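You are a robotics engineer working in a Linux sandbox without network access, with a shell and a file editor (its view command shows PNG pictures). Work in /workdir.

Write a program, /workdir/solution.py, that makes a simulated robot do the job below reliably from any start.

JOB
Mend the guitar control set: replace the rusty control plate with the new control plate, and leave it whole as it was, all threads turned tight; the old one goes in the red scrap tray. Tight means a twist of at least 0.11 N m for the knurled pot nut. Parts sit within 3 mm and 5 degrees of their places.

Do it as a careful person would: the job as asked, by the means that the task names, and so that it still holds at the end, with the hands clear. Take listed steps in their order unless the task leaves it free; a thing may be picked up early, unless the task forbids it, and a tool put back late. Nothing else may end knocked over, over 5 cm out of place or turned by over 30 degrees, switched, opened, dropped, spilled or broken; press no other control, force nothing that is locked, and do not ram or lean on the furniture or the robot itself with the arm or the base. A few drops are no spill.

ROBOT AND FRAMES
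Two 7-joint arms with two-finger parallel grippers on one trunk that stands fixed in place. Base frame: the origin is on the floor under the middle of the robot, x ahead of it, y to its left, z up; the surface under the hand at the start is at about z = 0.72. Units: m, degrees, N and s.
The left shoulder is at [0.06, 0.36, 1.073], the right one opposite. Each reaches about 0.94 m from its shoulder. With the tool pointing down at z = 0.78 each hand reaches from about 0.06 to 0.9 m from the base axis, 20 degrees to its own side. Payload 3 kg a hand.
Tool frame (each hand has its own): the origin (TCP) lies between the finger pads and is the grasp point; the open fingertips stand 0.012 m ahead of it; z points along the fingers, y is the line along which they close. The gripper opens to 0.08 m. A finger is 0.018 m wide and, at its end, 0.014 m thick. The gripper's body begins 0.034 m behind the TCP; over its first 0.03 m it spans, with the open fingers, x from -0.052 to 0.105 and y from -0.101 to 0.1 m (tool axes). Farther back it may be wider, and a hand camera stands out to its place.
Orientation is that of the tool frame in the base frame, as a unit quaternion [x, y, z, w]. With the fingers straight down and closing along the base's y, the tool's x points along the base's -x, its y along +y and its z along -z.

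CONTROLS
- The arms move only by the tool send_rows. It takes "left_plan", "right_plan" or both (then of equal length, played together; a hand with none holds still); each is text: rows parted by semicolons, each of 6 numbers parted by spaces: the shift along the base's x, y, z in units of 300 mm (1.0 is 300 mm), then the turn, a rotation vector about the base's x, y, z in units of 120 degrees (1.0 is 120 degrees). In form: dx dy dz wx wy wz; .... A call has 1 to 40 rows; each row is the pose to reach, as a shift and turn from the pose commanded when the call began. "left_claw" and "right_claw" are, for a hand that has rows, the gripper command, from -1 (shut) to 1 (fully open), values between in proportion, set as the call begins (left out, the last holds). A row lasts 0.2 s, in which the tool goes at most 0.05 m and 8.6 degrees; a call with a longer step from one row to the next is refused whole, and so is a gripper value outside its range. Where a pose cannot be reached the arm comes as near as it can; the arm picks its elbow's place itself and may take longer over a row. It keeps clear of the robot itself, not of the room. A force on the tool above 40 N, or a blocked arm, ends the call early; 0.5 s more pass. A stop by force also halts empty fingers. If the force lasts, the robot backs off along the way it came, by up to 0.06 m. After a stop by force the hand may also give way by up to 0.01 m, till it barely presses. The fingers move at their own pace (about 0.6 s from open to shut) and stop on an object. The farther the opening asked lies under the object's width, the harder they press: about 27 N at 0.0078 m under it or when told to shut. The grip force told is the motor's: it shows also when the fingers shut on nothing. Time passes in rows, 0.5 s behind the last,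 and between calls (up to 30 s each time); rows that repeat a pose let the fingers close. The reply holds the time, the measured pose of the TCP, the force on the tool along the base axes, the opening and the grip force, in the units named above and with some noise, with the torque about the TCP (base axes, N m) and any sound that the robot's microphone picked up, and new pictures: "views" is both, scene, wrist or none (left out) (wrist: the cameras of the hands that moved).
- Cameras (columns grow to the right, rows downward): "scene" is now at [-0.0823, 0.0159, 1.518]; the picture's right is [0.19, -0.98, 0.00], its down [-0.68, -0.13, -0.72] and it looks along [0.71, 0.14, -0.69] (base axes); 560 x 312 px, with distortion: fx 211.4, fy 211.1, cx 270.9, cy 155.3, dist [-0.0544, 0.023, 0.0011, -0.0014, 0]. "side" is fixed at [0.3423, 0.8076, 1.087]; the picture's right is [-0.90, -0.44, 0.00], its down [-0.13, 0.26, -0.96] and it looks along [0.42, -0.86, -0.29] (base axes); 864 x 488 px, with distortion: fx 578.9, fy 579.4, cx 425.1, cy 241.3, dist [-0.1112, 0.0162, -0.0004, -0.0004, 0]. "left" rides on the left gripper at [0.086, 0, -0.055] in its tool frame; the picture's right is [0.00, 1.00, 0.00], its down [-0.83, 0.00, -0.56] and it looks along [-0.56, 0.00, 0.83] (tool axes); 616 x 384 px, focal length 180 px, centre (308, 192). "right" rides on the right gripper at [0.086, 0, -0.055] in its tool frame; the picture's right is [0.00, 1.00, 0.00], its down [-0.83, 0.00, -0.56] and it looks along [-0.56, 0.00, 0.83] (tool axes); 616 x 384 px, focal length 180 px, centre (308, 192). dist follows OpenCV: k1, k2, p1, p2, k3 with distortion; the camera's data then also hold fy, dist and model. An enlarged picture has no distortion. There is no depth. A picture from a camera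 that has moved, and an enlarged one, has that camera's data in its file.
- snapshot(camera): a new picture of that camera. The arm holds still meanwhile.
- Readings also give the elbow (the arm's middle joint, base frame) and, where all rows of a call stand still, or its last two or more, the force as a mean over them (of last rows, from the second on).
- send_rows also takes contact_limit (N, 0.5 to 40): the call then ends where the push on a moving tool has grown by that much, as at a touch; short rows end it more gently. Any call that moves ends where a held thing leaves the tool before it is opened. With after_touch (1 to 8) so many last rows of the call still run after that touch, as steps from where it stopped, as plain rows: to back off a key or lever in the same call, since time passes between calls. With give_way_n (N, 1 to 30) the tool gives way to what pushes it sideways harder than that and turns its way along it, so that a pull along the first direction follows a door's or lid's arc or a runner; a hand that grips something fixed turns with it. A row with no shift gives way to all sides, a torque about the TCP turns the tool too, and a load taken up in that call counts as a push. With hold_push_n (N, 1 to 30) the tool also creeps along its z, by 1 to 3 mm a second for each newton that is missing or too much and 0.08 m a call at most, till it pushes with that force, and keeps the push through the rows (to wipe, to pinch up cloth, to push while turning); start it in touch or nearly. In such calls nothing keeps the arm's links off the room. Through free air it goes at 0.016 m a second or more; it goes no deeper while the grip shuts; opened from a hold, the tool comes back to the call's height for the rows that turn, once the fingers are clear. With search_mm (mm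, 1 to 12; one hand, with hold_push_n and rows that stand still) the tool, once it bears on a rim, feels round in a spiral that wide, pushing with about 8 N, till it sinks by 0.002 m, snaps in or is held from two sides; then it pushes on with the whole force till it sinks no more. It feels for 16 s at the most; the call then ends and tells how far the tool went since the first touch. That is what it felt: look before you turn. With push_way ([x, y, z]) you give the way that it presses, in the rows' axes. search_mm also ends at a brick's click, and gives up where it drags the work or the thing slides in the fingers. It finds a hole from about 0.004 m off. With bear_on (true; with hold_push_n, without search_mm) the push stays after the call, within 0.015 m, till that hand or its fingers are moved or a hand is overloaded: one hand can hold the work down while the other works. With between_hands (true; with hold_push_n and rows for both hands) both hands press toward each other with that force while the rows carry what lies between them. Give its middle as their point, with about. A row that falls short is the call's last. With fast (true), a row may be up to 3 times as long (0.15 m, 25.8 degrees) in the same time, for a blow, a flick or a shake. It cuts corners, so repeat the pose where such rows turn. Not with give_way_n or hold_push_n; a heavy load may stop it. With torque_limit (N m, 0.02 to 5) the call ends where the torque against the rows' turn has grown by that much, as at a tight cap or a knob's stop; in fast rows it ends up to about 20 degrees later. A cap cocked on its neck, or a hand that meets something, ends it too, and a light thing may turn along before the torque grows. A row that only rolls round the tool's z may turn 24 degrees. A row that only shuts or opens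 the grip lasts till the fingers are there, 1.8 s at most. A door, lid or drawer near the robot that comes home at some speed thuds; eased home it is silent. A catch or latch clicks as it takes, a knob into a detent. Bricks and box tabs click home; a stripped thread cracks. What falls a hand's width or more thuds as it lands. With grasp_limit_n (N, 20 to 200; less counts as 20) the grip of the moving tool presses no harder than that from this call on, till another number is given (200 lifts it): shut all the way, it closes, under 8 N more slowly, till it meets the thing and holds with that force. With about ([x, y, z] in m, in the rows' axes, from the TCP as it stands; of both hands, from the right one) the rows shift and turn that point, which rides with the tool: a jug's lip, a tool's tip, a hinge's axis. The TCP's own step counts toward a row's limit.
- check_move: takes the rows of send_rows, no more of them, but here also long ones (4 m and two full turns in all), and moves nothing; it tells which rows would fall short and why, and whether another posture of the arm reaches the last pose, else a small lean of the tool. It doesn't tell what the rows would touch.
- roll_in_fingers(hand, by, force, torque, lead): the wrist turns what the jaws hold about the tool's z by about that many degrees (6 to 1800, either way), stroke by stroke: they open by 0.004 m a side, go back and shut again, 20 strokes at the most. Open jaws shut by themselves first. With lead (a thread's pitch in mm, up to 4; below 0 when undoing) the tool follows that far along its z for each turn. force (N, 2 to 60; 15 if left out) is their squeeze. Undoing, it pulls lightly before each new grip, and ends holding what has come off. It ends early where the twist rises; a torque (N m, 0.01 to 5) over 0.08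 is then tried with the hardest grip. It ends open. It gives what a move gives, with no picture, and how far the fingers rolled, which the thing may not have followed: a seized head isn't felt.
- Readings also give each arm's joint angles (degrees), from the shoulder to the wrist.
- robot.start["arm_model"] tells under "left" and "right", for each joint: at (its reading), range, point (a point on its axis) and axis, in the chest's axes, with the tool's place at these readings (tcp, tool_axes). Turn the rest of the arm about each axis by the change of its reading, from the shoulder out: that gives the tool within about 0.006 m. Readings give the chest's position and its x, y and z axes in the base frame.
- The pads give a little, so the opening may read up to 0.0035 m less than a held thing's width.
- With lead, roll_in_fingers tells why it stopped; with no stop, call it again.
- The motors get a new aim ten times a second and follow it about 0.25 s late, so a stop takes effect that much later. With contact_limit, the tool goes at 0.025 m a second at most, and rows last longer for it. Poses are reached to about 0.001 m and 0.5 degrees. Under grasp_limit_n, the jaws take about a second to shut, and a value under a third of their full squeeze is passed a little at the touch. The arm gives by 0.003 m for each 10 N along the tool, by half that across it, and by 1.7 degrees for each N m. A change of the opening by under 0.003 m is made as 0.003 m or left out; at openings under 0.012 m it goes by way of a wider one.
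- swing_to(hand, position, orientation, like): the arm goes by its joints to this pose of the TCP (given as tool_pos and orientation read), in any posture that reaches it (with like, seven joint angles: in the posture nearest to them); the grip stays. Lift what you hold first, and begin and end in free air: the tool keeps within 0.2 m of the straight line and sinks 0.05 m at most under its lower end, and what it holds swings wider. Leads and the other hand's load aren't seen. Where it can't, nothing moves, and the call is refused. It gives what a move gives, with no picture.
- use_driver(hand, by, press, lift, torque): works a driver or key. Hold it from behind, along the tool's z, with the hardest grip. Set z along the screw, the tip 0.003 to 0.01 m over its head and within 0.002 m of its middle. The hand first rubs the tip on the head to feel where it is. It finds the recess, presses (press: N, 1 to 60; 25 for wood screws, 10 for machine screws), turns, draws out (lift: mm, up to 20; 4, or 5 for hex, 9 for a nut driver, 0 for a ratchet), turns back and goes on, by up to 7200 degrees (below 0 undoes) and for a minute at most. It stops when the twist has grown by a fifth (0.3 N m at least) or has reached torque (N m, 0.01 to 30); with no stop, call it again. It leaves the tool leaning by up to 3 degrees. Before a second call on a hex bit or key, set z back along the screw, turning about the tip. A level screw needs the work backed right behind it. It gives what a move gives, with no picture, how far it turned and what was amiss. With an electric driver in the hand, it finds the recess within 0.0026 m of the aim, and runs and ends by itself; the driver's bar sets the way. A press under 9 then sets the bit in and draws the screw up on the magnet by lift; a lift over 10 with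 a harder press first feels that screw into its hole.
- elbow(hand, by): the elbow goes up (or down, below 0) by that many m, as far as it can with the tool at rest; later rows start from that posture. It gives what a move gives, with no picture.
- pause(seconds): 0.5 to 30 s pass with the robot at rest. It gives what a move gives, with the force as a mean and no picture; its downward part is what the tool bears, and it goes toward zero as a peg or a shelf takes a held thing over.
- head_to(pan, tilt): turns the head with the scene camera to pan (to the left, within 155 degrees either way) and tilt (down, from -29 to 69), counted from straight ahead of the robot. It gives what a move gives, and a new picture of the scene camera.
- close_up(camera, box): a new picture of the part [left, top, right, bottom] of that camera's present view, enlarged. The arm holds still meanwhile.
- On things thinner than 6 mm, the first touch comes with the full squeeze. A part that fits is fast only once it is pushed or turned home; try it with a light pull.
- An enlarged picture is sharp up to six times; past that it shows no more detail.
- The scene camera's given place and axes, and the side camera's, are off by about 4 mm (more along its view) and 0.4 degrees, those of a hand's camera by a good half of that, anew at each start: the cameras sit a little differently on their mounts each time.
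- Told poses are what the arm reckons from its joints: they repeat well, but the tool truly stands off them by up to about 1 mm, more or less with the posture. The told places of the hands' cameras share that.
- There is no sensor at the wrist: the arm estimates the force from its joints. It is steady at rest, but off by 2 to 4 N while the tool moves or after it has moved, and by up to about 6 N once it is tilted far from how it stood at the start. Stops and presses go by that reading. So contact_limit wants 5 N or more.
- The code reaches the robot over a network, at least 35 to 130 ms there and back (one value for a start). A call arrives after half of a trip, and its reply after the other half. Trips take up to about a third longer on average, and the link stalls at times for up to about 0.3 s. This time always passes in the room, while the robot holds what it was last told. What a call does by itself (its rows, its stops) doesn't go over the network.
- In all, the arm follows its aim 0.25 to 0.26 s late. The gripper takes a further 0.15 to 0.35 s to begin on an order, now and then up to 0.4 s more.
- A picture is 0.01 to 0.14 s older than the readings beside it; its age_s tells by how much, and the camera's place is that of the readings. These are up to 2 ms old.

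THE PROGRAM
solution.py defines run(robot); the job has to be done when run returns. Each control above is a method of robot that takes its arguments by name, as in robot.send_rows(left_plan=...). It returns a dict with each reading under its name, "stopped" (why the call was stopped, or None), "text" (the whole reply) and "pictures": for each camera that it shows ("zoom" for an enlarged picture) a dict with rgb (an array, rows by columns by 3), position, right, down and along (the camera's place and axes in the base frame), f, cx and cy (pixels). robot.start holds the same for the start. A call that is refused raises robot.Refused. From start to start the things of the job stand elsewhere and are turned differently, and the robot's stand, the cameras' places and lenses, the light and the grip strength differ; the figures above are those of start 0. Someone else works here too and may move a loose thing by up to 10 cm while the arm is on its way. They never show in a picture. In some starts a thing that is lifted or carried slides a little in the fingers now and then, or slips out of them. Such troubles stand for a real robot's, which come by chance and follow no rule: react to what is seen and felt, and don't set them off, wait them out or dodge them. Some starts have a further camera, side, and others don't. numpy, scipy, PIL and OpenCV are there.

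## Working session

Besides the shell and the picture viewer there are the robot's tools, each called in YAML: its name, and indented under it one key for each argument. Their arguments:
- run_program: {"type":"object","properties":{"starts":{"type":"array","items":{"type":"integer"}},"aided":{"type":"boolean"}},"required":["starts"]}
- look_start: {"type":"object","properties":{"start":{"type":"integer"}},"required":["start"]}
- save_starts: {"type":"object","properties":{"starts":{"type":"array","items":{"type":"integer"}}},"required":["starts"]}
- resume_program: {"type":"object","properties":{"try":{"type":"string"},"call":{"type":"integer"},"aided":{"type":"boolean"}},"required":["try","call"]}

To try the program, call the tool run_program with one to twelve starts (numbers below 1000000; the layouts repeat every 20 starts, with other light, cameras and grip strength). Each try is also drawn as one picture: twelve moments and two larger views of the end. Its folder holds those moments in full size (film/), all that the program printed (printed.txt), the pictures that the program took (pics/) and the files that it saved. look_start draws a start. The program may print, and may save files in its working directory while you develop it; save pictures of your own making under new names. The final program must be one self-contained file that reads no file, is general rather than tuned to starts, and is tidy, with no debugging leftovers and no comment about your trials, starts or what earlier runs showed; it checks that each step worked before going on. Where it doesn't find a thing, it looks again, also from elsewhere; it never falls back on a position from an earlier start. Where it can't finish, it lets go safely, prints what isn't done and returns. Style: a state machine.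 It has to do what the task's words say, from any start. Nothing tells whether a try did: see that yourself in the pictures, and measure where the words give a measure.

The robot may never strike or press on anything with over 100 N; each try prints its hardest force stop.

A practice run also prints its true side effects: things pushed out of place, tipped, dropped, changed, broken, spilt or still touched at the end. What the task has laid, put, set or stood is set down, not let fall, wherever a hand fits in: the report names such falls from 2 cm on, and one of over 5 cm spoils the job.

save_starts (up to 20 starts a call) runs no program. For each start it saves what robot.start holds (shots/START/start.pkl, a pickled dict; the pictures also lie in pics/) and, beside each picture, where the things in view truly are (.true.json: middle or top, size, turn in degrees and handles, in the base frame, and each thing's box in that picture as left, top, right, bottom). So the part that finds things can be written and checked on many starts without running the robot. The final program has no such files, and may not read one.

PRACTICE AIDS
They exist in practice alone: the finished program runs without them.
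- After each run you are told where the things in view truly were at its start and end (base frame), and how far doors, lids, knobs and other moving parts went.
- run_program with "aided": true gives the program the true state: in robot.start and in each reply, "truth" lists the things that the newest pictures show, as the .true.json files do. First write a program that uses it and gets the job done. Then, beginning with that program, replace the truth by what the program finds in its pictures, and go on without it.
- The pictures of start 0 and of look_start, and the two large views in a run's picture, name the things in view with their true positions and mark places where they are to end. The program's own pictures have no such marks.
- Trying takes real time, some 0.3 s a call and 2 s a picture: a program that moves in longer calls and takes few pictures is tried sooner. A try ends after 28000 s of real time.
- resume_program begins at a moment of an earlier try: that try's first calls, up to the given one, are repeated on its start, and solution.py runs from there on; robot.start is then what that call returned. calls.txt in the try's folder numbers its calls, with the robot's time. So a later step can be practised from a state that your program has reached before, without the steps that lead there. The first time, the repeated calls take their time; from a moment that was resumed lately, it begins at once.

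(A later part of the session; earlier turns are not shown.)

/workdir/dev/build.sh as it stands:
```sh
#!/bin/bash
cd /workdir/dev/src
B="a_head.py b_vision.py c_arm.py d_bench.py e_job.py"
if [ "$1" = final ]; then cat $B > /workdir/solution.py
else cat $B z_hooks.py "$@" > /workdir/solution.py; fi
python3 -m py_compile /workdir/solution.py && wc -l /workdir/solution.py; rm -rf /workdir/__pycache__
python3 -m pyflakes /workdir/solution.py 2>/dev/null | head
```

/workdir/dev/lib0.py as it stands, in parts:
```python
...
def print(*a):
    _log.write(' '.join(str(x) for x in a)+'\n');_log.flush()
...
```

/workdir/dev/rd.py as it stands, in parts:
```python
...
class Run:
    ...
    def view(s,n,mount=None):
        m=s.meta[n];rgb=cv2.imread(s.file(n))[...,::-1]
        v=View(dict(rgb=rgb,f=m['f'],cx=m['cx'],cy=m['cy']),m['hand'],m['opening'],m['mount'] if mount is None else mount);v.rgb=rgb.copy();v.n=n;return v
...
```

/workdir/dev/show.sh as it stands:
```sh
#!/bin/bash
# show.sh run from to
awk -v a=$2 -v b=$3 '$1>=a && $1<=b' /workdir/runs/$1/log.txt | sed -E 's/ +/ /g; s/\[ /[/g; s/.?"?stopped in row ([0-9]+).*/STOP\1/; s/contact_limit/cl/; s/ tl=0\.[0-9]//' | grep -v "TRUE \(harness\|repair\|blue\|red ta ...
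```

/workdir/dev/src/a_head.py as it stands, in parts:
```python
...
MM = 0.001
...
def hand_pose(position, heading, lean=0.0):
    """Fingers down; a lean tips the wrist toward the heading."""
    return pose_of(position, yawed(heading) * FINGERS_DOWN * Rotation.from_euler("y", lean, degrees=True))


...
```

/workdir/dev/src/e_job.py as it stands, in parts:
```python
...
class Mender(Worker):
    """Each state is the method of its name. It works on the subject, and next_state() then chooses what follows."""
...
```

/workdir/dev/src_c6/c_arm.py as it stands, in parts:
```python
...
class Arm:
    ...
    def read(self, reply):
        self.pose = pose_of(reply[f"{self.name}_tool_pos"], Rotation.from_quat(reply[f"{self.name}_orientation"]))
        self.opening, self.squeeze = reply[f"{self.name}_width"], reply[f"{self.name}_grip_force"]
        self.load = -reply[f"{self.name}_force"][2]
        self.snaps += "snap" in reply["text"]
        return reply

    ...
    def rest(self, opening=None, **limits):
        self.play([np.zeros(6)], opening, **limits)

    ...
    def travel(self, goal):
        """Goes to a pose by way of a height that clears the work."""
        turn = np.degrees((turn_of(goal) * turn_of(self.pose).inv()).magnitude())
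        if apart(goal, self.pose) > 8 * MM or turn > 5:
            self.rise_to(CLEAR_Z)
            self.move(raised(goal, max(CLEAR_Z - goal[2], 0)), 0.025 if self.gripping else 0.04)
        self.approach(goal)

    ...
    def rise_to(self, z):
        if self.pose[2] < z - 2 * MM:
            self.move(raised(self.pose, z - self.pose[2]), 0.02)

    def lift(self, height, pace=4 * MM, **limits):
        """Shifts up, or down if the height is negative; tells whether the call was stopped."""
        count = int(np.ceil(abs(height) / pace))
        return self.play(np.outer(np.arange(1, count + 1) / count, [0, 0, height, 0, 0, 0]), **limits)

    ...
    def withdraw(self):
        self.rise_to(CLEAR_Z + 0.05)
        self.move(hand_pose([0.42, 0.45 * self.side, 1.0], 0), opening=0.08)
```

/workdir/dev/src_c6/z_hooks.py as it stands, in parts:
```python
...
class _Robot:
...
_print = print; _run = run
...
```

```bash
cd /workdir/dev; ./show.sh 037_start146 449 508 190 | grep -v "TRUE \(new\|rusty\|scrap\|red\|knurled pot\)"; ./show.sh 036_start131 33 47 150 | grep -v "TRUE \(new\|rusty\|scrap\|red\|knurled pot\)";  ls /workdir/shots/0/pics /workdir/start0/pics; python3 -c "
import json,glob
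for f in glob.glob('/workdir/shots/0/pics/*right*true.json')+glob.glob('/workdir/shots/0/*right*true.json'):
    print(open(f).read()[:1500])"
```

```text
 449 763.2 fit NUT [449] q=0.74 [733.4 12.9 771.9 0. 0. -92.5] d [0. 0. -0.1 0. 0. 0. ] 
 449 763.2 == pick_up outer knob
 450 765.0 r 1 [0. 0. 0. 0. 0. 0.] o=28 -> [733.8 12.8 819. ] h=-2.5 w=28.4 g=0.0 F=[0.7, 0.1, 1.4] Mz=0.12 
 451 766.5 r 3 [0. 0. 7. -0. 0. 0.] -> [733.5 12.7 825.9] h=-2.5 w=28.4 g=0.0 F=[1.0, -1.0, 1.0] Mz=0.0 
 452 768.2 r 6 [-120. -34.6 0.1 -0.1 -0.1 0. ] -> [613.4 -21.6 826.6] h=-2.5 w=28.4 g=0.1 F=[1.4, -1.7, 0.5] Mz=0.04 
 453 770.9 r 4 [0.1 -0.3 -42.6 0.3 0.2 0. ] {'cl': 12} -> [613.3 -22.5 783.8] h=-2.5 w=28.4 g=0.1 F=[0.3, -1.2, 0.9] Mz=0.11 
 454 770.9 fit KNOB [454] q=0.99 [613.4 -21.7 720. 0. 0. -87.9] d [-0.2 0.3 0. 0. 0. -1.1] 
 455 772.1 r 3 [0.1 0.8 0. -0.2 0.1 -1.1] -> [613.7 -21.5 783.7] h=-3.6 w=28.4 g=0.1 F=[1.2, -1.5, 0.8] Mz=-0.01 
 456 774.8 r 11 [-0.3 -0.2 -42.7 0.3 0.1 -0.1] {'cl': 9} -> [613.6 -21.7 740.9] h=-3.6 w=28.4 g=0.1 F=[-0.1, -1.5, 1.5] Mz=0.04 
 457 777.8 r 15 [0. 0. -15. 0. 0. 0.] {'cl': 5} -> [613.7 -21.2 732.4] h=-3.6 w=28.4 g=0.1 F=[0.9, 0.3, 1.6] Mz=0.05 STOP12
 458 778.5 r 1 [0. 0. 1.6 0. 0. 0. ] -> [613.6 -21.3 733.7] h=-3.6 w=28.4 g=0.0 F=[0.7, 0.2, 1.6] Mz=0.02 
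 459 778.5 fit KNOB [459] q=0.69 [613.5 -21.8 720. 0. 0. -90.1] d [0.1 -0.1 0. 0. 0. -2.2] 
 460 779.8 r 1 [0. 0. 0. 0. 0. 0.] o=0 {'grasp_limit_n': 200} -> [613.6 -21.3 733.5] h=-3.6 w=18.9 g=30.0 F=[0.6, 0.2, 1.5] Mz=0.01 
 461 782.1 r 9 [0. 0. 35. 0. 0. 0.] {'cl': 20} -> [613.5 -21.5 768.6] h=-3.6 w=18.9 g=30.2 F=[-0.3, -1.5, 1.2] Mz=-0.09 
 461 782.1 == fit_knob outer knob
 462 783.7 r 5 [0. 0. 57.4 0. -0. -0. ] -> [612.7 -22. 826.2] h=-3.6 w=18.9 g=29.7 F=[0.9, -0.5, 1.0] Mz=0.06 
 463 785.6 r 7 [118.4 -18.5 2.3 -0.2 0. 1. ] -> [731.3 -40.2 828.5] h=-2.4 w=18.9 g=30.0 F=[0.2, -0.4, 0.1] Mz=0.08 
 464 785.6 TRUE knurled control knob [0.731, -0.04, 0.825] -88.0 0
 464 785.6 fit HOLDER [464] q=0.89 [733.4 17.1 729. 0. 0. -92.3] d [-0.1 0.2 0. 0. 0. 0.2] 
 465 785.6 fit KNOB [465] q=0.77 [731. -40.7 815.3 -0.4 -0.3 -89. ] d [-0.1 0.1 0.3 0. 0. 0. ] 
 466 787.8 r 6 [0. -0.2 -15.3 0.1 -0.3 0.1] {'cl': 9} -> [731.9 -40.1 813.2] h=-2.4 w=18.9 g=29.6 F=[0.3, -0.2, 0.7] Mz=0.22 
 467 791.1 r 28 [0. 0. -28. 0. 0. 0.] {'cl': 10} -> [732.6 -40.7 805.3] h=-2.4 w=18.8 g=30.0 F=[-0.2, -1.3, -0.6] Mz=-0.01 STOP14
 468 791.1 TRUE knurled control knob [0.733, -0.041, 0.802] -85.0 8
 468 791.1 fit KNOB [468] q=0.84 [732.2 -41.3 792.7 0.1 -0.5 -89. ] d [-0.1 -0.1 0.6 0. 0. 0. ] 
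 469 809.4 r 1 [0. 0. 0. 0. 0. 0.] {'hold_push_n': 8, 'search_mm': 1} -> [732.8 -40.5 793.4] h=-2.4 w=17.8 g=29.5 F=[1.5, 0.4, 9.1] Mz=0.09 ['the right tool went since the first touch: [0.00
 470 810.9 r 1 [0. 0. 0. 0. 0. 0.] o=28 -> [732.6 -40.4 793.5] h=-2.3 w=27.9 g=0.1 F=[1.6, -0.9, 0.8] Mz=0.11 
 470 810.9 == press_knob outer knob
 471 812.3 r 4 [0. 0. 30.8 0. 0. 0. ] -> [732.2 -41.9 819.6] h=-2.3 w=27.9 g=0.1 F=[0.9, -0.7, 0.7] Mz=0.06 
 472 813.4 r 1 [0. 0. 0. 0. 0. 0.] o=0 -> [732.3 -41.9 819.5] h=-2.3 w=0.0 g=23.4 F=[0.7, -0.6, 0.1] Mz=0.06 
 473 814.7 r 3 [-1.2 1. 7.8 -0.1 -0.1 -0. ] {'cl': 12} -> [730.4 -41. 827.2] h=-2.4 w=0.0 g=23.4 F=[0.9, -0.2, 0.4] Mz=0.13 
 474 814.7 TRUE knurled control knob [0.731, -0.04, 0.791] -68.0 0
 474 814.7 fit HOLDER [474] q=0.86 [733.9 17.3 729. 0. 0. -92.4] d [0.5 0.2 0. 0. 0. -0.1] 
 475 816.1 r 3 [1.1 0.3 0. -0.1 0.3 0. ] -> [732.1 -40.9 826.9] h=-2.4 w=0.0 g=23.5 F=[1.0, 0.9, 1.4] Mz=0.11 
 476 817.2 r 3 [-0.6 0.2 0.3 -0.1 -0.2 0. ] -> [731.1 -40.1 827.1] h=-2.4 w=0.0 g=23.5 F=[0.5, -0.5, 0.3] Mz=-0.01 
 477 818.6 r 4 [0.4 -0.6 -8.8 0.2 0.2 0. ] {'cl': 9} -> [731.6 -41.2 819.3] h=-2.4 w=0.0 g=23.5 F=[-0.1, -0.8, 2.0] Mz=0.07 
 478 823.8 r 24 [0. 0. -24. 0. 0. 0.] {'cl': 26} -> [732.3 -40.9 811.9] h=-2.4 w=0.0 g=23.5 F=[0.1, -1.2, 4.5] Mz=0.22 ['heard: snap',STOP24
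 479 825.0 r 3 [0. 0. 25. 0. 0. 0.] -> [731.5 -41.4 835.7] h=-2.4 w=0.0 g=23.7 F=[0.9, -1.9, 0.7] Mz=0.09 
 479 825.0 == pick_up middle knob
 480 826.9 r 1 [0. 0. 0. 0. 0. 0.] o=28 -> [731.7 -41.1 836. ] h=-2.4 w=28.0 g=0.1 F=[1.3, -1.7, 1.1] Mz=0.06 
 481 828.6 r 6 [-152.7 13.4 -10. 0.1 -0.1 0. ] -> [579.1 -27.8 826.1] h=-2.4 w=28.0 g=0.1 F=[0.2, -0.5, 1.2] Mz=0.11 
 482 831.2 r 4 [-0.1 0.1 -42.1 0.1 -0.1 0. ] {'cl': 12} -> [578.8 -27.5 784. ] h=-2.4 w=28.0 g=0.1 F=[1.1, -1.6, -0.4] Mz=0.01 
 483 831.2 TRUE knurled control knob [0.732, -0.041, 0.79] -68.0 0
 483 831.2 fit KNOB [483] q=0.92 [579.4 -27.4 720. 0. 0. -93.6] d [0.4 0.4 0. 0. 0. -0.2] 
 484 832.5 r 3 [0.6 0.1 0. -0.2 0.2 -0.2] -> [578.8 -27.5 784.1] h=-2.4 w=28.0 g=0.0 F=[1.0, -1.6, -0.4] Mz=0.01 
 485 833.6 r 3 [0.6 0.1 -0.1 -0.2 0.2 -0.2] -> [579.8 -27.5 784. ] h=-2.9 w=28.0 g=0.0 F=[-0.8, -1.0, 0.9] Mz=0.05 
 486 836.4 r 11 [-0.4 0.1 -43. 0.3 -0.4 0.2] {'cl': 9} -> [579.5 -27.4 740.8] h=-2.9 w=28.0 g=0.1 F=[0.5, -1.5, -0.9] Mz=0.1 
 487 839.2 r 15 [0. 0. -15. 0. 0. 0.] {'cl': 5} -> [580.1 -26.6 732.5] h=-2.9 w=28.0 g=0.1 F=[-0.3, -0.8, 0.7] Mz=0.34 STOP11
 488 840.0 r 1 [0. 0. 1.5 0. 0. 0. ] -> [579.8 -27.1 733.5] h=-2.9 w=28.0 g=0.2 F=[-0.6, -1.4, 0.0] Mz=0.34 
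 489 840.0 fit KNOB [489] q=0.69 [579.1 -27.7 720. 0. 0. -94.9] d [-0.3 -0.4 0. 0. 0. -1.3] 
 490 841.4 r 1 [0. 0. 0. 0. 0. 0.] o=0 {'grasp_limit_n': 200} -> [579.8 -27.1 733.5] h=-2.9 w=18.9 g=29.7 F=[-0.6, -1.4, -0.1] Mz=0.34 
 491 843.8 r 9 [0. 0. 35. 0. 0. 0.] {'cl': 20} -> [579.3 -27.2 768.5] h=-2.9 w=18.9 g=29.2 F=[0.3, 0.6, -0.8] Mz=-0.12 
 491 843.8 == fit_knob middle knob
 492 845.3 r 5 [0. 0. 57.5 0. -0. 0. ] -> [579.6 -27.1 826.2] h=-2.9 w=18.9 g=29.7 F=[0.5, -1.6, 0.5] Mz=-0.14 
 493 847.7 r 9 [154.9 41. 2.3 -0.1 0. 0.5] -> [734.2 13.8 828.4] h=-2.4 w=17.8 g=30.0 F=[1.5, -0.2, -0.6] Mz=-0.04 
 494 847.7 TRUE knurled control knob [0.733, 0.014, 0.825] -70.0 0
 494 847.7 fit HOLDER [494] q=0.74 [733.7 17.3 729. 0. 0. -92.4] d [-0.3 0. 0. 0. 0. 0. ] 
 495 847.7 fit KNOB [495] q=0.68 [733.4 13.1 814.9 -0.2 -0.1 -94.5] d [-0.1 -0. 0. 0. 0. 0. ] 
 496 849.6 r 5 [0.1 0.2 -14.9 -0. -0.2 0. ] {'cl': 9} -> [734.7 13.9 813.4] h=-2.4 w=17.8 g=30.1 F=[1.5, 0.4, 1.5] Mz=0.12 
 497 855.4 r 28 [0. 0. -28. 0. 0. 0.] {'cl': 10} -> [734.9 13.7 794.5] h=-2.4 w=17.8 g=30.1 F=[0.4, -1.4, 1.6] Mz=0.13 STOP26
 498 855.4 TRUE knurled control knob [0.734, 0.014, 0.791] -70.0 0
 498 855.4 fit KNOB [498] q=0.73 [734.2 13.2 780.8 0.2 -0.1 -94.5] d [-0. 0.1 -0.3 0. 0. 0. ] 
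 499 856.6 r 1 [0. 0. 0. 0. 0. 0.] o=28 -> [734.9 13.7 794.5] h=-2.4 w=27.9 g=0.0 F=[0.6, -1.1, 1.3] Mz=0.12 
 499 856.6 == press_knob middle knob
 500 858.0 r 4 [0. 0. 29.8 -0. -0. 0. ] -> [734.6 13.9 823.7] h=-2.4 w=27.9 g=0.1 F=[0.7, -1.0, 0.1] Mz=-0.07 
 501 859.1 r 1 [0. 0. 0. 0. 0. 0.] o=0 -> [734.6 13.9 823.6] h=-2.4 w=0.0 g=23.0 F=[0.7, -0.9, 0.1] Mz=-0.08 
 502 860.3 r 3 [-1.1 -0.6 3.7 0. 0.3 0. ] {'cl': 12} -> [733.4 13.9 827.3] h=-2.4 w=0.0 g=23.7 F=[1.3, -0.7, 1.7] Mz=-0.12 
 503 860.3 fit HOLDER [503] q=0.74 [733.8 17.5 729. 0. 0. -92.4] d [0.1 0.2 0. 0. 0. -0. ] 
 504 861.8 r 4 [0.2 -0.4 -9. -0. -0.2 -0. ] {'cl': 9} -> [734. 12.6 818.6] h=-2.4 w=0.0 g=23.0 F=[0.3, 0.5, 0.6] Mz=0.18 
 505 867.0 r 24 [0. 0. -24. 0. 0. 0.] {'cl': 26} -> [734.5 12.7 811.8] h=-2.4 w=0.0 g=23.7 F=[-1.0, -2.1, 2.6] Mz=0.11 ['heard: snap',STOP23
 506 868.2 r 3 [0. 0. 25. 0. 0. 0.] -> [733.3 12.8 835.7] h=-2.4 w=0.0 g=23.9 F=[0.7, -1.4, -0.8] Mz=-0.05 
 506 868.2 == inspect 
 507 869.4 r 3 [0.5 4.7 3.3 0.1 0.2 -0. ] {'cl': 12} -> [734.3 17.3 839.9] h=-2.4 w=0.0 g=23.7 F=[0.4, -1.0, 0.5] Mz=-0.07 
 508 869.4 TRUE knurled control knob [0.734, 0.013, 0.79] -70.0 0
 508 869.4 TRUE knurled control knob [0.732, -0.04, 0.79] -68.0 0
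 508 869.4 fit HOLDER [508] q=0.91 [733.8 17.4 729. 0. 0. -92.4] d [0. -0.1 0. 0. 0. 0.1] 
 33 57.6 r 6 [130.6 -58.2 -59.5 -0.5 0.3 0.2] -> [635.6 -88.6 829.4] h=0.0 w=28.6 g=0.1 F=[0.7, 0.7, -0.1] Mz=0.04 
 34 57.6 fit HOLDER [34] q=0.97 [634.9 -29.9 729. 0. 0. -90. ] d [0.2 0.3 0. 0. 0. 0.1] 
 35 58.9 r 3 [-0.7 0.7 0. 0. -0.1 0. ] -> [634.4 -87.4 829.4] h=0.0 w=28.6 g=0.0 F=[1.4, 0.5, -0.3] Mz=-0.09 
 36 60.1 r 3 [0.5 -0.5 0. -0. -0. 0. ] -> [634.8 -87.8 829.3] h=0.0 w=28.6 g=0.2 F=[2.4, 0.9, -0.8] Mz=-0.26 
 37 62.6 r 10 [0.1 -0.1 -35.3 -0. -0. 0. ] {'cl': 9} -> [635.5 -88.3 794. ] h=0.0 w=28.6 g=0.0 F=[0.8, 0.4, 1.4] Mz=-0.16 
 38 63.8 r 1 [0. 0. 0. 0. 0. 0.] o=0 {'grasp_limit_n': 200} -> [635.5 -88.2 794.1] h=0.0 w=18.6 g=34.1 F=[1.3, 1.1, 1.3] Mz=-0.16 
 39 66.3 r 10 [0. 0. 20. 0. 0. 0.] {'cl': 20} -> [635.2 -88.2 814.2] h=-0.1 w=18.6 g=33.9 F=[0.4, 0.0, -1.0] Mz=-0.14 ['heard: pop']
 39 66.3 == park outer knob
 39 66.3 - free_spot outer knob
 40 67.5 r 3 [0. 0. 11.8 -0. -0. -0. ] -> [635. -88.3 826.1] h=0.0 w=18.6 g=34.2 F=[0.6, 0.2, -1.4] Mz=-0.01 
 41 69.5 r 7 [-121.7 15.9 -0.1 -0. -0. 0. ] -> [513.5 -72.1 825.3] h=0.5 w=17.6 g=34.6 F=[0.8, 1.1, -0.4] Mz=0.09 
 42 72.5 r 5 [-0.2 -0.3 -51.2 0.5 -0.3 -0.4] {'cl': 12} -> [513.2 -72.3 774.9] h=-0.1 w=17.6 g=34.3 F=[1.2, 0.2, 0.3] Mz=-0.29 
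 43 74.3 r 6 [0. 0. -26. 0. 0. 0.] {'cl': 9} -> [513.5 -72.2 748.5] h=-0.1 w=17.6 g=33.8 F=[0.7, 0.5, -0.9] Mz=-0.08 
 44 78.0 r 32 [0. 0. -32. 0. 0. 0.] {'cl': 5} -> [513.6 -72.4 735.1] h=-0.1 w=17.6 g=33.6 F=[0.8, 0.5, 0.9] Mz=0.02 STOP16
 45 79.1 r 1 [0. 0. 0. 0. 0. 0.] o=28 -> [513.6 -72.4 735.1] h=-0.1 w=27.6 g=0.0 F=[0.7, 0.5, 0.9] Mz=0.03 
 46 80.7 r 5 [0. 0. 40. -0. 0. 0.] -> [513.2 -72.4 775.1] h=-0.1 w=27.6 g=0.0 F=[1.4, 0.5, -1.1] Mz=-0.05 
 47 80.7 TRUE knurled control knob [0.513, -0.072, 0.73] -68.0 0
 47 80.7 fit KNOB [47] q=0.92 [513. -72.3 720. 0. 0. -90.5] d [-0. -0.2 0. 0. 0. -0.4] 
 47 80.7 == pull_knob middle knob
/workdir/shots/0/pics:
000_left.json
000_left.png
000_left.true.json
000_right.json
000_right.png
000_right.true.json
000_scene.json
000_scene.png
000_scene.true.json
000_side.json
000_side.png
000_side.true.json

/workdir/start0/pics:
000_left.json
000_left.png
000_right.json
000_right.png
000_scene.json
000_scene.png
000_side.json
000_side.png
{"time_s": 0.0, "things": [{"name": "new control plate", "centre": [0.695, 0.315, 0.739], "size": [0.162, 0.038, 0.002], "yaw": -90.0, "tilt": 0, "foot_top_z": [0.738, 0.74], "box": [490, 203, 564, 216]}, {"name": "knurled pot nut", "centre": [0.735, 0.116, 0.775], "size": [0.016, 0.016, 0.006], "yaw": -90.0, "tilt": 0, "foot_top_z": [0.772, 0.778]}, {"name": "knurled control knob", "centre": [0.735, 0.116, 0.79], "size": [0.02, 0.02, 0.02], "yaw": -90.0, "tilt": 0, "foot_top_z": [0.78, 0.8], "box": [439, 232, 453, 244]}, {"name": "knurled pot nut", "centre": [0.735, 0.062, 0.775], "size": [0.016, 0.016, 0.006], "yaw": -90.0, "tilt": 0, "foot_top_z": [0.772, 0.778]}, {"name": "knurled control knob", "centre": [0.735, 0.062, 0.79], "size": [0.02, 0.02, 0.02], "yaw": -90.0, "tilt": 0, "foot_top_z": [0.78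, 0.8], "box": [415, 232, 428, 244]}, {"name": "rusty control plate", "centre": [0.735, 0.12, 0.771], "size": [0.162, 0.038, 0.002], "yaw": -90.0, "tilt": 0, "foot_top_z": [0.77, 0.772], "box": [407, 226, 479, 239]}, {"name": "scrap tray", "top": [0.745, -0.08, 0.733], "size": [0.092, 0.192], "yaw": -90.0}, {"name": "red scrap tray", "centre": [0.745, -0.08, 0.74], "size": [0.1, 0.2, 0.022], "yaw": -90.0, "tilt": 0, "foot_top_z": [0.729, 0.751], "box": [328, 190, 382, 255]}]}
```

```bash
cd /workdir/dev; f() { grep -v "TRUE \(scrap\|red\|knurled pot\)" | sed -E 's/ F=.*\] Mz=[-0-9.]*//'; }; ./show.sh 037_start136 212 250 150 | f | head -60;  echo; ./show.sh 037_start137 200 212 150 | f; echo; ./show.sh 037_start139 524 545 150 | f
```

```text
 212 376.3 r 5 [0. 0. 54. 0. -0. 0.] -> [437. 66. 826.2] h=-0.5 w=42.9 g=0.1 
 213 379.7 r 14 [147.5 -50.5 1.4 0.2 -0.2 90.1] -> [585.2 16.2 827.1] h=89.6 w=42.9 g=0.2 
 214 379.7 fit HOLDER [214] q=0.81 [584.1 19.2 729. 0. 0. -90.6] d [-0.4 -0.2 0. 0. 0. -0.2] 
 215 381.2 r 3 [-1.1 -1. 0. 0.2 -0.1 -0.2] -> [583.5 14.8 827.2] h=89.6 w=42.9 g=0.1 
 216 382.4 r 3 [0.6 0.4 -0.1 0.2 -0.1 -0.2] -> [584.5 15. 827.4] h=89.1 w=42.9 g=0.1 
 217 385.3 r 11 [-0.4 0.2 -42.8 -0.2 -0.2 0.3] {'cl': 9} -> [583.8 15.7 785. ] h=89.5 w=42.9 g=0.0 
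 218 388.9 r 15 [0. 0. -15. 0. 0. 0.] {'cl': 5} -> [583.7 15.9 769.6] h=89.5 w=42.9 g=0.0 
 219 390.1 r 3 [0. 0. 8. 0. 0. 0.] -> [583.9 15.7 777.5] h=89.5 w=42.9 g=0.0 
 220 392.0 r 1 [0. 0. 0. 0. 0. 0.] o=0 {'grasp_limit_n': 200} -> [584. 15.8 777.8] h=89.5 w=32.7 g=35.6 
 221 394.6 r 9 [0. 0. 35. 0. 0. 0.] {'cl': 20} -> [584.1 15.6 812.6] h=89.4 w=22.8 g=0.0 [STOP9
 221 394.6 !! SETBACK pick_up the rusty plate is not in the fingers
 221 394.6 == recover rusty plate
 222 395.5 r 1 [0. 0. 0. 0. 0. 0.] -> [584. 15.7 812.6] h=89.4 w=0.0 g=28.1 
 223 396.5 r 1 [0. 0. 0. 0. 0. 0.] o=10 -> [584. 15.7 812.6] h=89.4 w=9.9 g=0.2 
 224 397.7 r 3 [0. 0. 13.4 0. 0. 0. ] -> [583.9 15.4 826.1] h=89.4 w=9.9 g=0.0 
 224 397.7 == find rusty plate
 225 401.1 r 14 [-39.8 4.2 77.9 0.1 0.3 -89.9] -> [543.8 20.1 904.3] h=-0.5 w=9.9 g=0.0 
 226 401.1 TRUE rusty control plate [0.584, 0.019, 0.771] -91.0 0
 227 404.1 r 11 [33.3 -19.7 -0.3 -0.3 0.1 69.9] -> [577.5 0.4 903.4] h=69.4 w=9.9 g=0.0 
 229 408.4 r 18 [-4.8 35.2 0.6 0.1 -0.1 -124.5] -> [572.6 35.3 904. ] h=-55.0 w=9.9 g=0.1 
 230 408.4 fit PLATE [226, 228, 230] q=0.91 [584.1 19.2 770.5 1.4 0.6 -90.5] d [-0. -0.2 0.5 -4.5 -0.5 -0. ] 
 230 408.4 == pick_up rusty plate
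 231 415.9 r 1 [0. 0. 0. 0. 0. 0.] o=43 -> [572.6 35.3 903.9] h=-55.0 w=42.9 g=0.1 
 232 420.8 r 21 [11.5 -20.2 -75.9 0.3 -1. 144.5] -> [584. 15.4 828.1] h=89.4 w=42.9 g=0.1 
 233 420.8 fit PLATE [233] q=0.90 [584.1 19. 770.5 1.4 0.6 -90.6] d [-0. -0.2 0. 0. 0. -0.1] 
 234 423.8 r 11 [0.1 -0.5 -43.1 -0. 0.2 0. ] {'cl': 9} -> [583.8 14.5 784.8] h=89.4 w=42.9 g=0.0 
 235 427.4 r 15 [0. 0. -15. 0. 0. 0.] {'cl': 5} -> [584.3 14.4 770.5] h=89.4 w=42.9 g=0.0 
 236 428.5 r 2 [0. 0. 7.5 0. 0. 0. ] -> [584.6 14.5 777.7] h=89.4 w=42.9 g=0.0 
 237 429.7 r 3 [-0.5 0.4 0. -0. 0.2 0. ] -> [583.8 15.6 777.6] h=89.4 w=42.9 g=0.1 
 238 430.9 r 3 [0.3 -0.7 0.1 0.1 -0.3 0. ] -> [583.8 14.4 777.7] h=89.4 w=42.9 g=0.2 
 239 430.9 fit PLATE [239] q=0.73 [583.9 19. 770.5 1.4 0.6 -90.5] d [-0.3 -0. 0. 0. 0. 0.2] 
 240 432.8 r 1 [0. 0. 0. 0. 0. 0.] o=0 {'grasp_limit_n': 200} -> [583.7 14.4 777.7] h=89.4 w=32.7 g=36.3 
 241 435.2 r 9 [0. 0. 35. 0. 0. 0.] {'cl': 20} -> [583.6 14. 812.5] h=89.4 w=32.7 g=36.4 
 241 435.2 == scrap_plate rusty plate
 242 436.5 r 3 [0. 0. 13.5 0. -0. 0. ] -> [584.1 14. 825.9] h=89.4 w=32.7 g=35.7 
 243 439.9 r 14 [3.3 -104.6 1.9 0.5 1.5 -89.5] -> [587.6 -90.7 828.1] h=0.1 tl=1.1 w=32.7 g=36.0 
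 244 439.9 TRUE rusty control plate [0.592, -0.09, 0.822] -180.0 2
 244 439.9 fit TRAY [244] q=0.62 [594.7 -180.4 729. 0. 0. -0. ] d [3.1 0.2 0. 0. 0. -0. ] 
 245 445.4 r 7 [2.6 -89.8 -47.8 0. -0. -0.3] {'cl': 12} -> [590. -180.3 780.2] h=-0.3 tl=1.3 w=32.7 g=36.1 
 246 445.4 TRUE rusty control plate [0.595, -0.18, 0.774] 180.0 2
 246 445.4 fit PLATE [246] q=0.89 [594.5 -180.1 773.2 -1.2 -0.9 179.7] d [0.1 0.1 0.3 -1.1 -0.8 -0.1] 
 247 447.4 r 6 [0. 0. -26. 0. 0. 0.] {'cl': 9} -> [589.8 -180.4 754.4] h=-0.3 tl=1.3 w=32.7 g=36.2 
 248 450.2 r 32 [0. 0. -32. 0. 0. 0.] {'cl': 5} -> [590.3 -179.9 745.5] h=-0.3 tl=1.2 w=32.7 g=35.9 STOP11
 249 451.5 r 1 [0. 0. 0. 0. 0. 0.] o=43 -> [590.3 -180. 745.7] h=-0.3 tl=1.2 w=42.9 g=0.1 
 250 453.1 r 5 [0. 0. 40. -0. 0. 0.] -> [589.9 -180. 785.5] h=-0.3 tl=1.2 w=42.9 g=0.0 

 200 362.7 r 3 [-0.5 0.4 0. 0.1 -0.1 -0. ] -> [583.6 16. 827.8] h=90.3 w=43.3 g=0.1 
 201 365.6 r 11 [0.4 -0.9 -43.2 -0.2 0.1 -0.4] {'cl': 9} -> [583.4 14.6 784.2] h=89.8 w=43.3 g=0.0 
 202 369.2 r 15 [0. 0. -15. 0. 0. 0.] {'cl': 5} -> [583.6 14.9 769.8] h=89.8 w=43.3 g=0.1 
 203 370.2 r 2 [0. 0. 7.8 0. 0. 0. ] -> [583.6 14.5 777.8] h=89.8 w=43.3 g=0.1 
 204 371.5 r 3 [0.4 0.6 0. -0.2 0.1 0.1] -> [584.4 14.8 777.4] h=89.8 w=43.3 g=0.0 
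 205 372.7 r 3 [-0.4 0.3 0.4 0.2 0.2 0.1] -> [584. 15.6 777.9] h=89.8 w=43.3 g=0.2 
 206 374.4 r 1 [0. 0. 0. 0. 0. 0.] o=0 {'grasp_limit_n': 200} -> [584. 15.6 777.9] h=89.8 w=32.9 g=23.8 
 207 375.8 r 9 [0. 0. 35. 0. 0. 0.] {'cl': 20} -> [583.5 15.6 794.9] h=89.8 w=22.9 g=0.1 [STOP5
 207 375.8 !! SETBACK pick_up the rusty plate is not in the fingers
 207 375.8 == recover rusty plate
 208 376.7 r 1 [0. 0. 0. 0. 0. 0.] -> [583.7 15.5 794.9] h=89.8 w=5.9 g=24.4 
 209 377.9 r 1 [0. 0. 0. 0. 0. 0.] o=16 -> [583.7 15.6 794.9] h=89.8 w=15.9 g=0.0 
 210 379.9 r 7 [0. 0. 31.1 0. 0. 0. ] -> [583.7 15.6 826. ] h=89.8 w=15.9 g=0.1 
 210 379.9 == find rusty plate
 211 383.4 r 14 [-40. 3.5 78. -0.1 0.1 -89.9] -> [543.4 19. 903.4] h=0.0 w=15.9 g=0.0 

 524 891.2 fit KNOB [524] q=0.91 [562.3 -72.1 720. 0. 0. 87.6] d [0.7 0.1 0. 0. 0. 0. ] 
 525 892.5 r 3 [0.9 -0.8 0. 0.1 -0. -0.1] -> [562.3 -72.6 784.6] h=-1.3 w=27.9 g=0.0 
 526 893.7 r 3 [0. 0.5 -0.3 0.1 -0. -0.1] -> [562.2 -72.1 784.7] h=-1.6 w=27.9 g=0.0 
 527 896.5 r 11 [0.1 -0. -43.7 -0.3 0. 0.2] {'cl': 9} -> [562.3 -71.6 740.1] h=-1.1 w=27.9 g=0.0 
 528 899.1 r 15 [0. 0. -15. 0. 0. 0.] {'cl': 5} -> [562.3 -71.1 732.4] h=-1.1 w=27.9 g=0.1 STOP10
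 529 899.9 r 1 [0. 0. 1.6 0. 0. 0. ] -> [561.9 -72. 733.8] h=-1.1 w=27.9 g=0.0 
 530 899.9 fit KNOB [530] q=0.74 [561.7 -72.1 720. 0. 0. 85.7] d [-0.6 0. 0. 0. 0. -1.9] 
 531 901.3 r 1 [0. 0. 0. 0. 0. 0.] o=0 {'grasp_limit_n': 200} -> [561.9 -71.9 733.8] h=-1.1 w=17.8 g=21.8 
 532 903.9 r 9 [0. 0. 35. 0. 0. 0.] {'cl': 20} -> [561.6 -72. 768.8] h=-1.1 w=0.0 g=16.6 [STOP9
 532 903.9 !! SETBACK pick_up the outer knob is not in the fingers
 532 903.9 == recover outer knob
 533 904.6 r 1 [0. 0. 0. 0. 0. 0.] -> [561.6 -72. 768.6] h=-1.1 w=0.0 g=16.4 
 534 905.8 r 1 [0. 0. 0. 0. 0. 0.] o=10 -> [561.6 -72. 768.6] h=-1.1 w=9.9 g=0.1 
 535 908.8 r 12 [0. 0. 57.4 0. 0. 0. ] -> [561.6 -72.4 826.5] h=-1.1 w=9.9 g=0.1 
 535 908.8 == find outer knob
 535 908.8 - search outer knob 
 536 910.3 r 5 [-40.2 1.1 77.5 0.2 -0. -0.2] -> [521.3 -71. 903.4] h=-1.1 w=9.9 g=0.0 
 537 910.3 TRUE knurled control knob [0.558, -0.072, 0.73] 168.0 0
 537 910.3 cand [537] ['0.84 [552.4 -72.2 729. 0. ]', '0.19 [525.4 -46.7 729. 0. ]', '0.18 [552.4 -51.2 729. 0. ]']
 538 911.8 r 4 [31.1 -1.2 -54.4 0.2 -0. -0.2] -> [552.7 -72. 848.9] h=-1.6 w=9.9 g=0.0 
 540 915.3 r 14 [-0.3 -0.2 0.1 -0.2 -0.4 90.2] -> [552.3 -72.4 848.8] h=88.9 w=9.9 g=0.0 
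 541 915.3 fit KNOB [539, 541] q=1.00 [558.1 -71.6 720. 0. 0. 0.7] d [5.7 0.6 -9. 0. 0. 0.7] 
 541 915.3 == pick_up outer knob
 542 918.5 r 1 [0. 0. 0. 0. 0. 0.] o=28 -> [552.4 -72.4 848.8] h=88.7 w=27.9 g=0.1 
 543 921.8 r 14 [5.7 0.8 -22.8 0. 0.1 -90.1] -> [558.2 -71.6 826.6] h=-1.5 w=27.9 g=0.0 
 544 924.5 r 4 [-0.1 0. -42.6 0.1 0.2 0.1] {'cl': 12} -> [557.8 -71.6 783.8] h=-1.5 w=27.9 g=0.0 
 545 924.5 fit KNOB [545] q=0.98 [558.7 -71.7 720. 0. 0. 1.1] d [0.6 -0.1 0. 0. 0. 0.3] 
```

```bash
cd /workdir; ls runs/035_start116/film | head -20; python3 - <<'EOF'
import cv2,numpy as np
im=cv2.imread('/workdir/start0/pics/000_side.png'); print(im.shape)
cv2.imwrite('/tmp/m.png',im)
EOF
```

```text
00_0s.png
01_51s.png
02_97s.png
03_163s.png
04_255s.png
05_395s.png
06_646s.png
07_799s.png
08_982s.png
09_1209s.png
10_1490s.png
11_1746s.png
(488, 864, 3)
```

View /workdir/runs/037_start140/film.png

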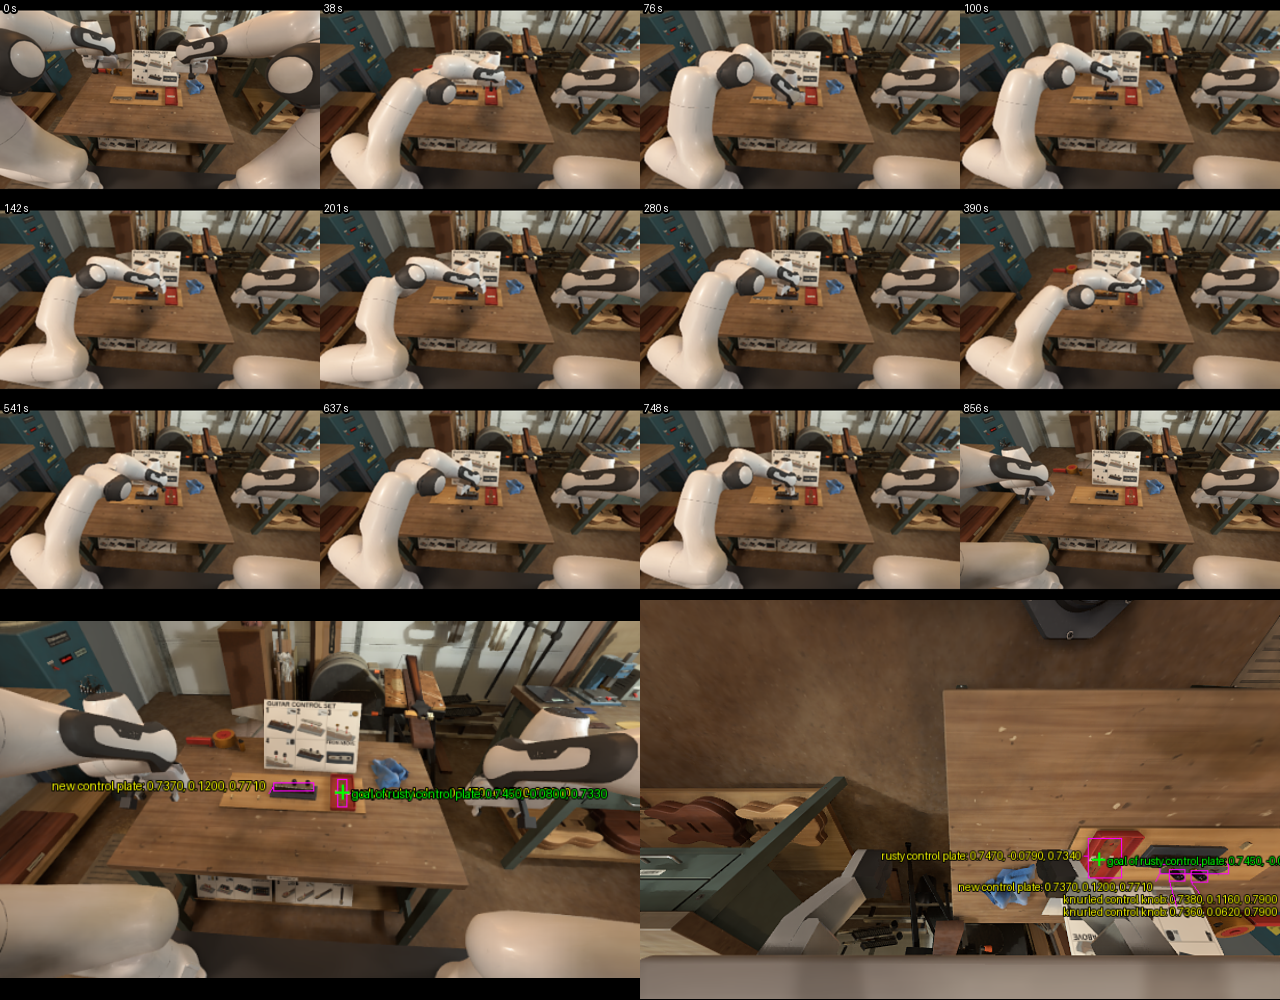

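```bash
cd /workdir/dev; cat > src/x6.py <<'EOF'

def run(robot):
    job = Mender(_Robot(robot)); _T['job'] = job
    for a in job.arms: a.withdraw()
    arm = job.arms[1]; arm.rest(0.024)
    for h, Ls in ((180, (38, 48, 55, 62, 70, 78)), (0, (-20, -26, -32, -40, 45, 55, 62))):
        out = []
        for L in Ls:
            try:
                p = hand_pose([0.50, -0.02, 0.80], h, L)
                arm.travel(p); arm.lift(-0.09, 4 * MM, contact_limit=6)
                out.append(f"{L}:{(arm.pose[2] - .72) * 1000 - 12.5 * np.cos(np.radians(L)) - 9 * abs(np.sin(np.radians(L))):.1f}")
                arm.rise_to(.83)
            except Exception as e: out.append(f'{L}:{e}')
        _print(h, out)
EOF
./build.sh x6.py
```

```text
1557 /workdir/solution.py
```

run_program:
  starts: [0]
  aided: true

```text
start 0: the program ran to its end; ended at 145 s after 57 calls; force stops 0; side effects: none; picture: runs/038_start0/film.png
truly, at the start (base frame, m): new control plate middle [0.695, 0.315, 0.739], turned -90.0 degrees; knurled pot nut middle [0.735, 0.116, 0.775], turned -90.0 degrees; knurled control knob middle [0.735, 0.116, 0.79], turned -90.0 degrees; knurled pot nut middle [0.735, 0.062, 0.775], turned -90.0 degrees; knurled control knob middle [0.735, 0.062, 0.79], turned -90.0 degrees; rusty control plate middle [0.735, 0.12, 0.771], turned -90.0 degrees; scrap tray top [0.745, -0.08, 0.733], turned -90.0 degrees; red scrap tray middle [0.745, -0.08, 0.74], turned -90.0 degrees
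truly, at the end (base frame, m): new control plate middle [0.695, 0.315, 0.739], turned -90.0 degrees; knurled pot nut middle [0.735, 0.116, 0.775], turned -90.0 degrees; knurled control knob middle [0.735, 0.116, 0.79], turned -90.0 degrees; knurled pot nut middle [0.735, 0.062, 0.775], turned -90.0 degrees; knurled control knob middle [0.735, 0.062, 0.79], turned -90.0 degrees; rusty control plate middle [0.735, 0.12, 0.771], turned -90.0 degrees; scrap tray top [0.745, -0.08, 0.733], turned -90.0 degrees; red scrap tray middle [0.745, -0.08, 0.74], turned -90.0 degrees; harness holder middle [0.735, 0.12, 0.761], turned -90.0 degrees; repair parts board middle [0.745, 0.12, 0.729], turned -90.0 degrees
180 ['38:-0.1', '48:-0.2', '55:2.3', '62:11.0', '70:20.8', '78:30.2']
0 ['-20:-0.2', '-26:-0.2', '-32:-0.2', '-40:8.0', '45:-0.1', '55:2.2', '62:11.1']
```

```bash
cd /workdir/dev; grep -h "cand\|TRUE knurled pot\|DROP\|fit NUT" ../runs/035_start122/log.txt | awk '$1>=430 && $1<=475' | sed -E 's/ +/ /g' | cut -c1-150 | head -30; grep -h "TRUE knurled pot.* \(1[0-9][0-9]\|[1-9][0-9]\)$\|DROP.*nut" ../runs/028_start19/log.txt | head -5;  python3 - <<'EOF'
from rd import *
R=Run('035_start122'); ns=[n for n in sorted(R.meta) if n>436][:4]
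ims=[R.view(n).rgb for n in ns]
cv2.imwrite('/tmp/m.png',np.vstack([np.hstack(ims[:2]),np.hstack(ims[2:])])[...,::-1]); print(ns)
EOF
```

```text
 432 743.4 fit NUT [432] q=0.81 [434.7 0.8 720. 0. 0. 46.9] d [-0.2 0.2 0. 0. 0. -0.1] 
 436 750.8 DROP middle nut
 442 756.6 TRUE knurled pot nut [0.563, -0.023, 0.747] 88.0 90
 444 760.1 fit NUT [442, 444] q=0.37 [583.2 -34. 777. 0. 0. -90.4] d [0. 0.7 0. 0. 0. 0. ] 
 446 763.7 cand [446] ['0.34 [469. -33.9 729. 0. ]', '0.31 [435.4 -49.3 729. 0. ]', '0.22 [466.9 -43.7 729. 0. ]']
 448 766.8 cand [448] ['0.34 [473.2 -42.3 729. 0. ]', '0.30 [438.9 -53.5 729. 0. ]', '0.22 [ 508.9 -155. 729. 0. ]']
 450 771.4 cand [450] ['0.31 [473.9 -35.3 729. 0. ]', '0.30 [438.2 -44.4 729. 0. ]', '0.29 [554.4 73.2 729. 0. ]']
 452 774.2 cand [452] ['0.58 [465.5 -59.1 729. 0. ]', '0.49 [429.8 -73.1 729. 0. ]', '0.47 [573.3 -24.8 729. 0. ]']
 456 779.7 fit NUT [454, 456] q=0.48 [466.5 -60.5 720. 0. 0. 0. ] d [ 1. -1.4 -9. 0. 0. 0. ] 
 458 781.5 cand [458] ['0.59 [567. -17.1 729. 0. ]', '0.58 [427.7 -70.3 729. 0. ]', '0.53 [464.1 -61.9 729. 0. ]']
 462 788.1 fit NUT [460, 462] q=0.39 [567.6 -17.4 729. 0. 0. -0. ] d [ 0.5 -0.2 0. 0. 0. -0. ] 
 466 795.3 fit NUT [464, 466] q=0.50 [429. -72.4 733. 0. 0. 0.1] d [ 1.3 -2. 4. 0. 0. 0.1] 
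 470 802.5 fit NUT [468, 470] q=0.55 [466.1 -63.4 733. 0. 0. 0.1] d [ 2. -1.5 4. 0. 0. 0.1] 
 472 807.5 cand [472] ['0.70 [434.7 -61.2 729. 0. ]', '0.67 [470.4 -52.1 729. 0. ]', '0.56 [599.2 -54.2 729. 0. ]']
 187  330.7 DROP middle nut
 285  497.6 DROP outer nut
 291  503.9       TRUE knurled pot nut [0.63, -0.097, 0.732] 92.0 180
 308  530.0       TRUE knurled pot nut [0.552, -0.031, 0.878] 92.0 170
 317  547.0       TRUE knurled pot nut [0.562, -0.072, 0.723] 92.0 180
[442, 444, 446, 448]
```

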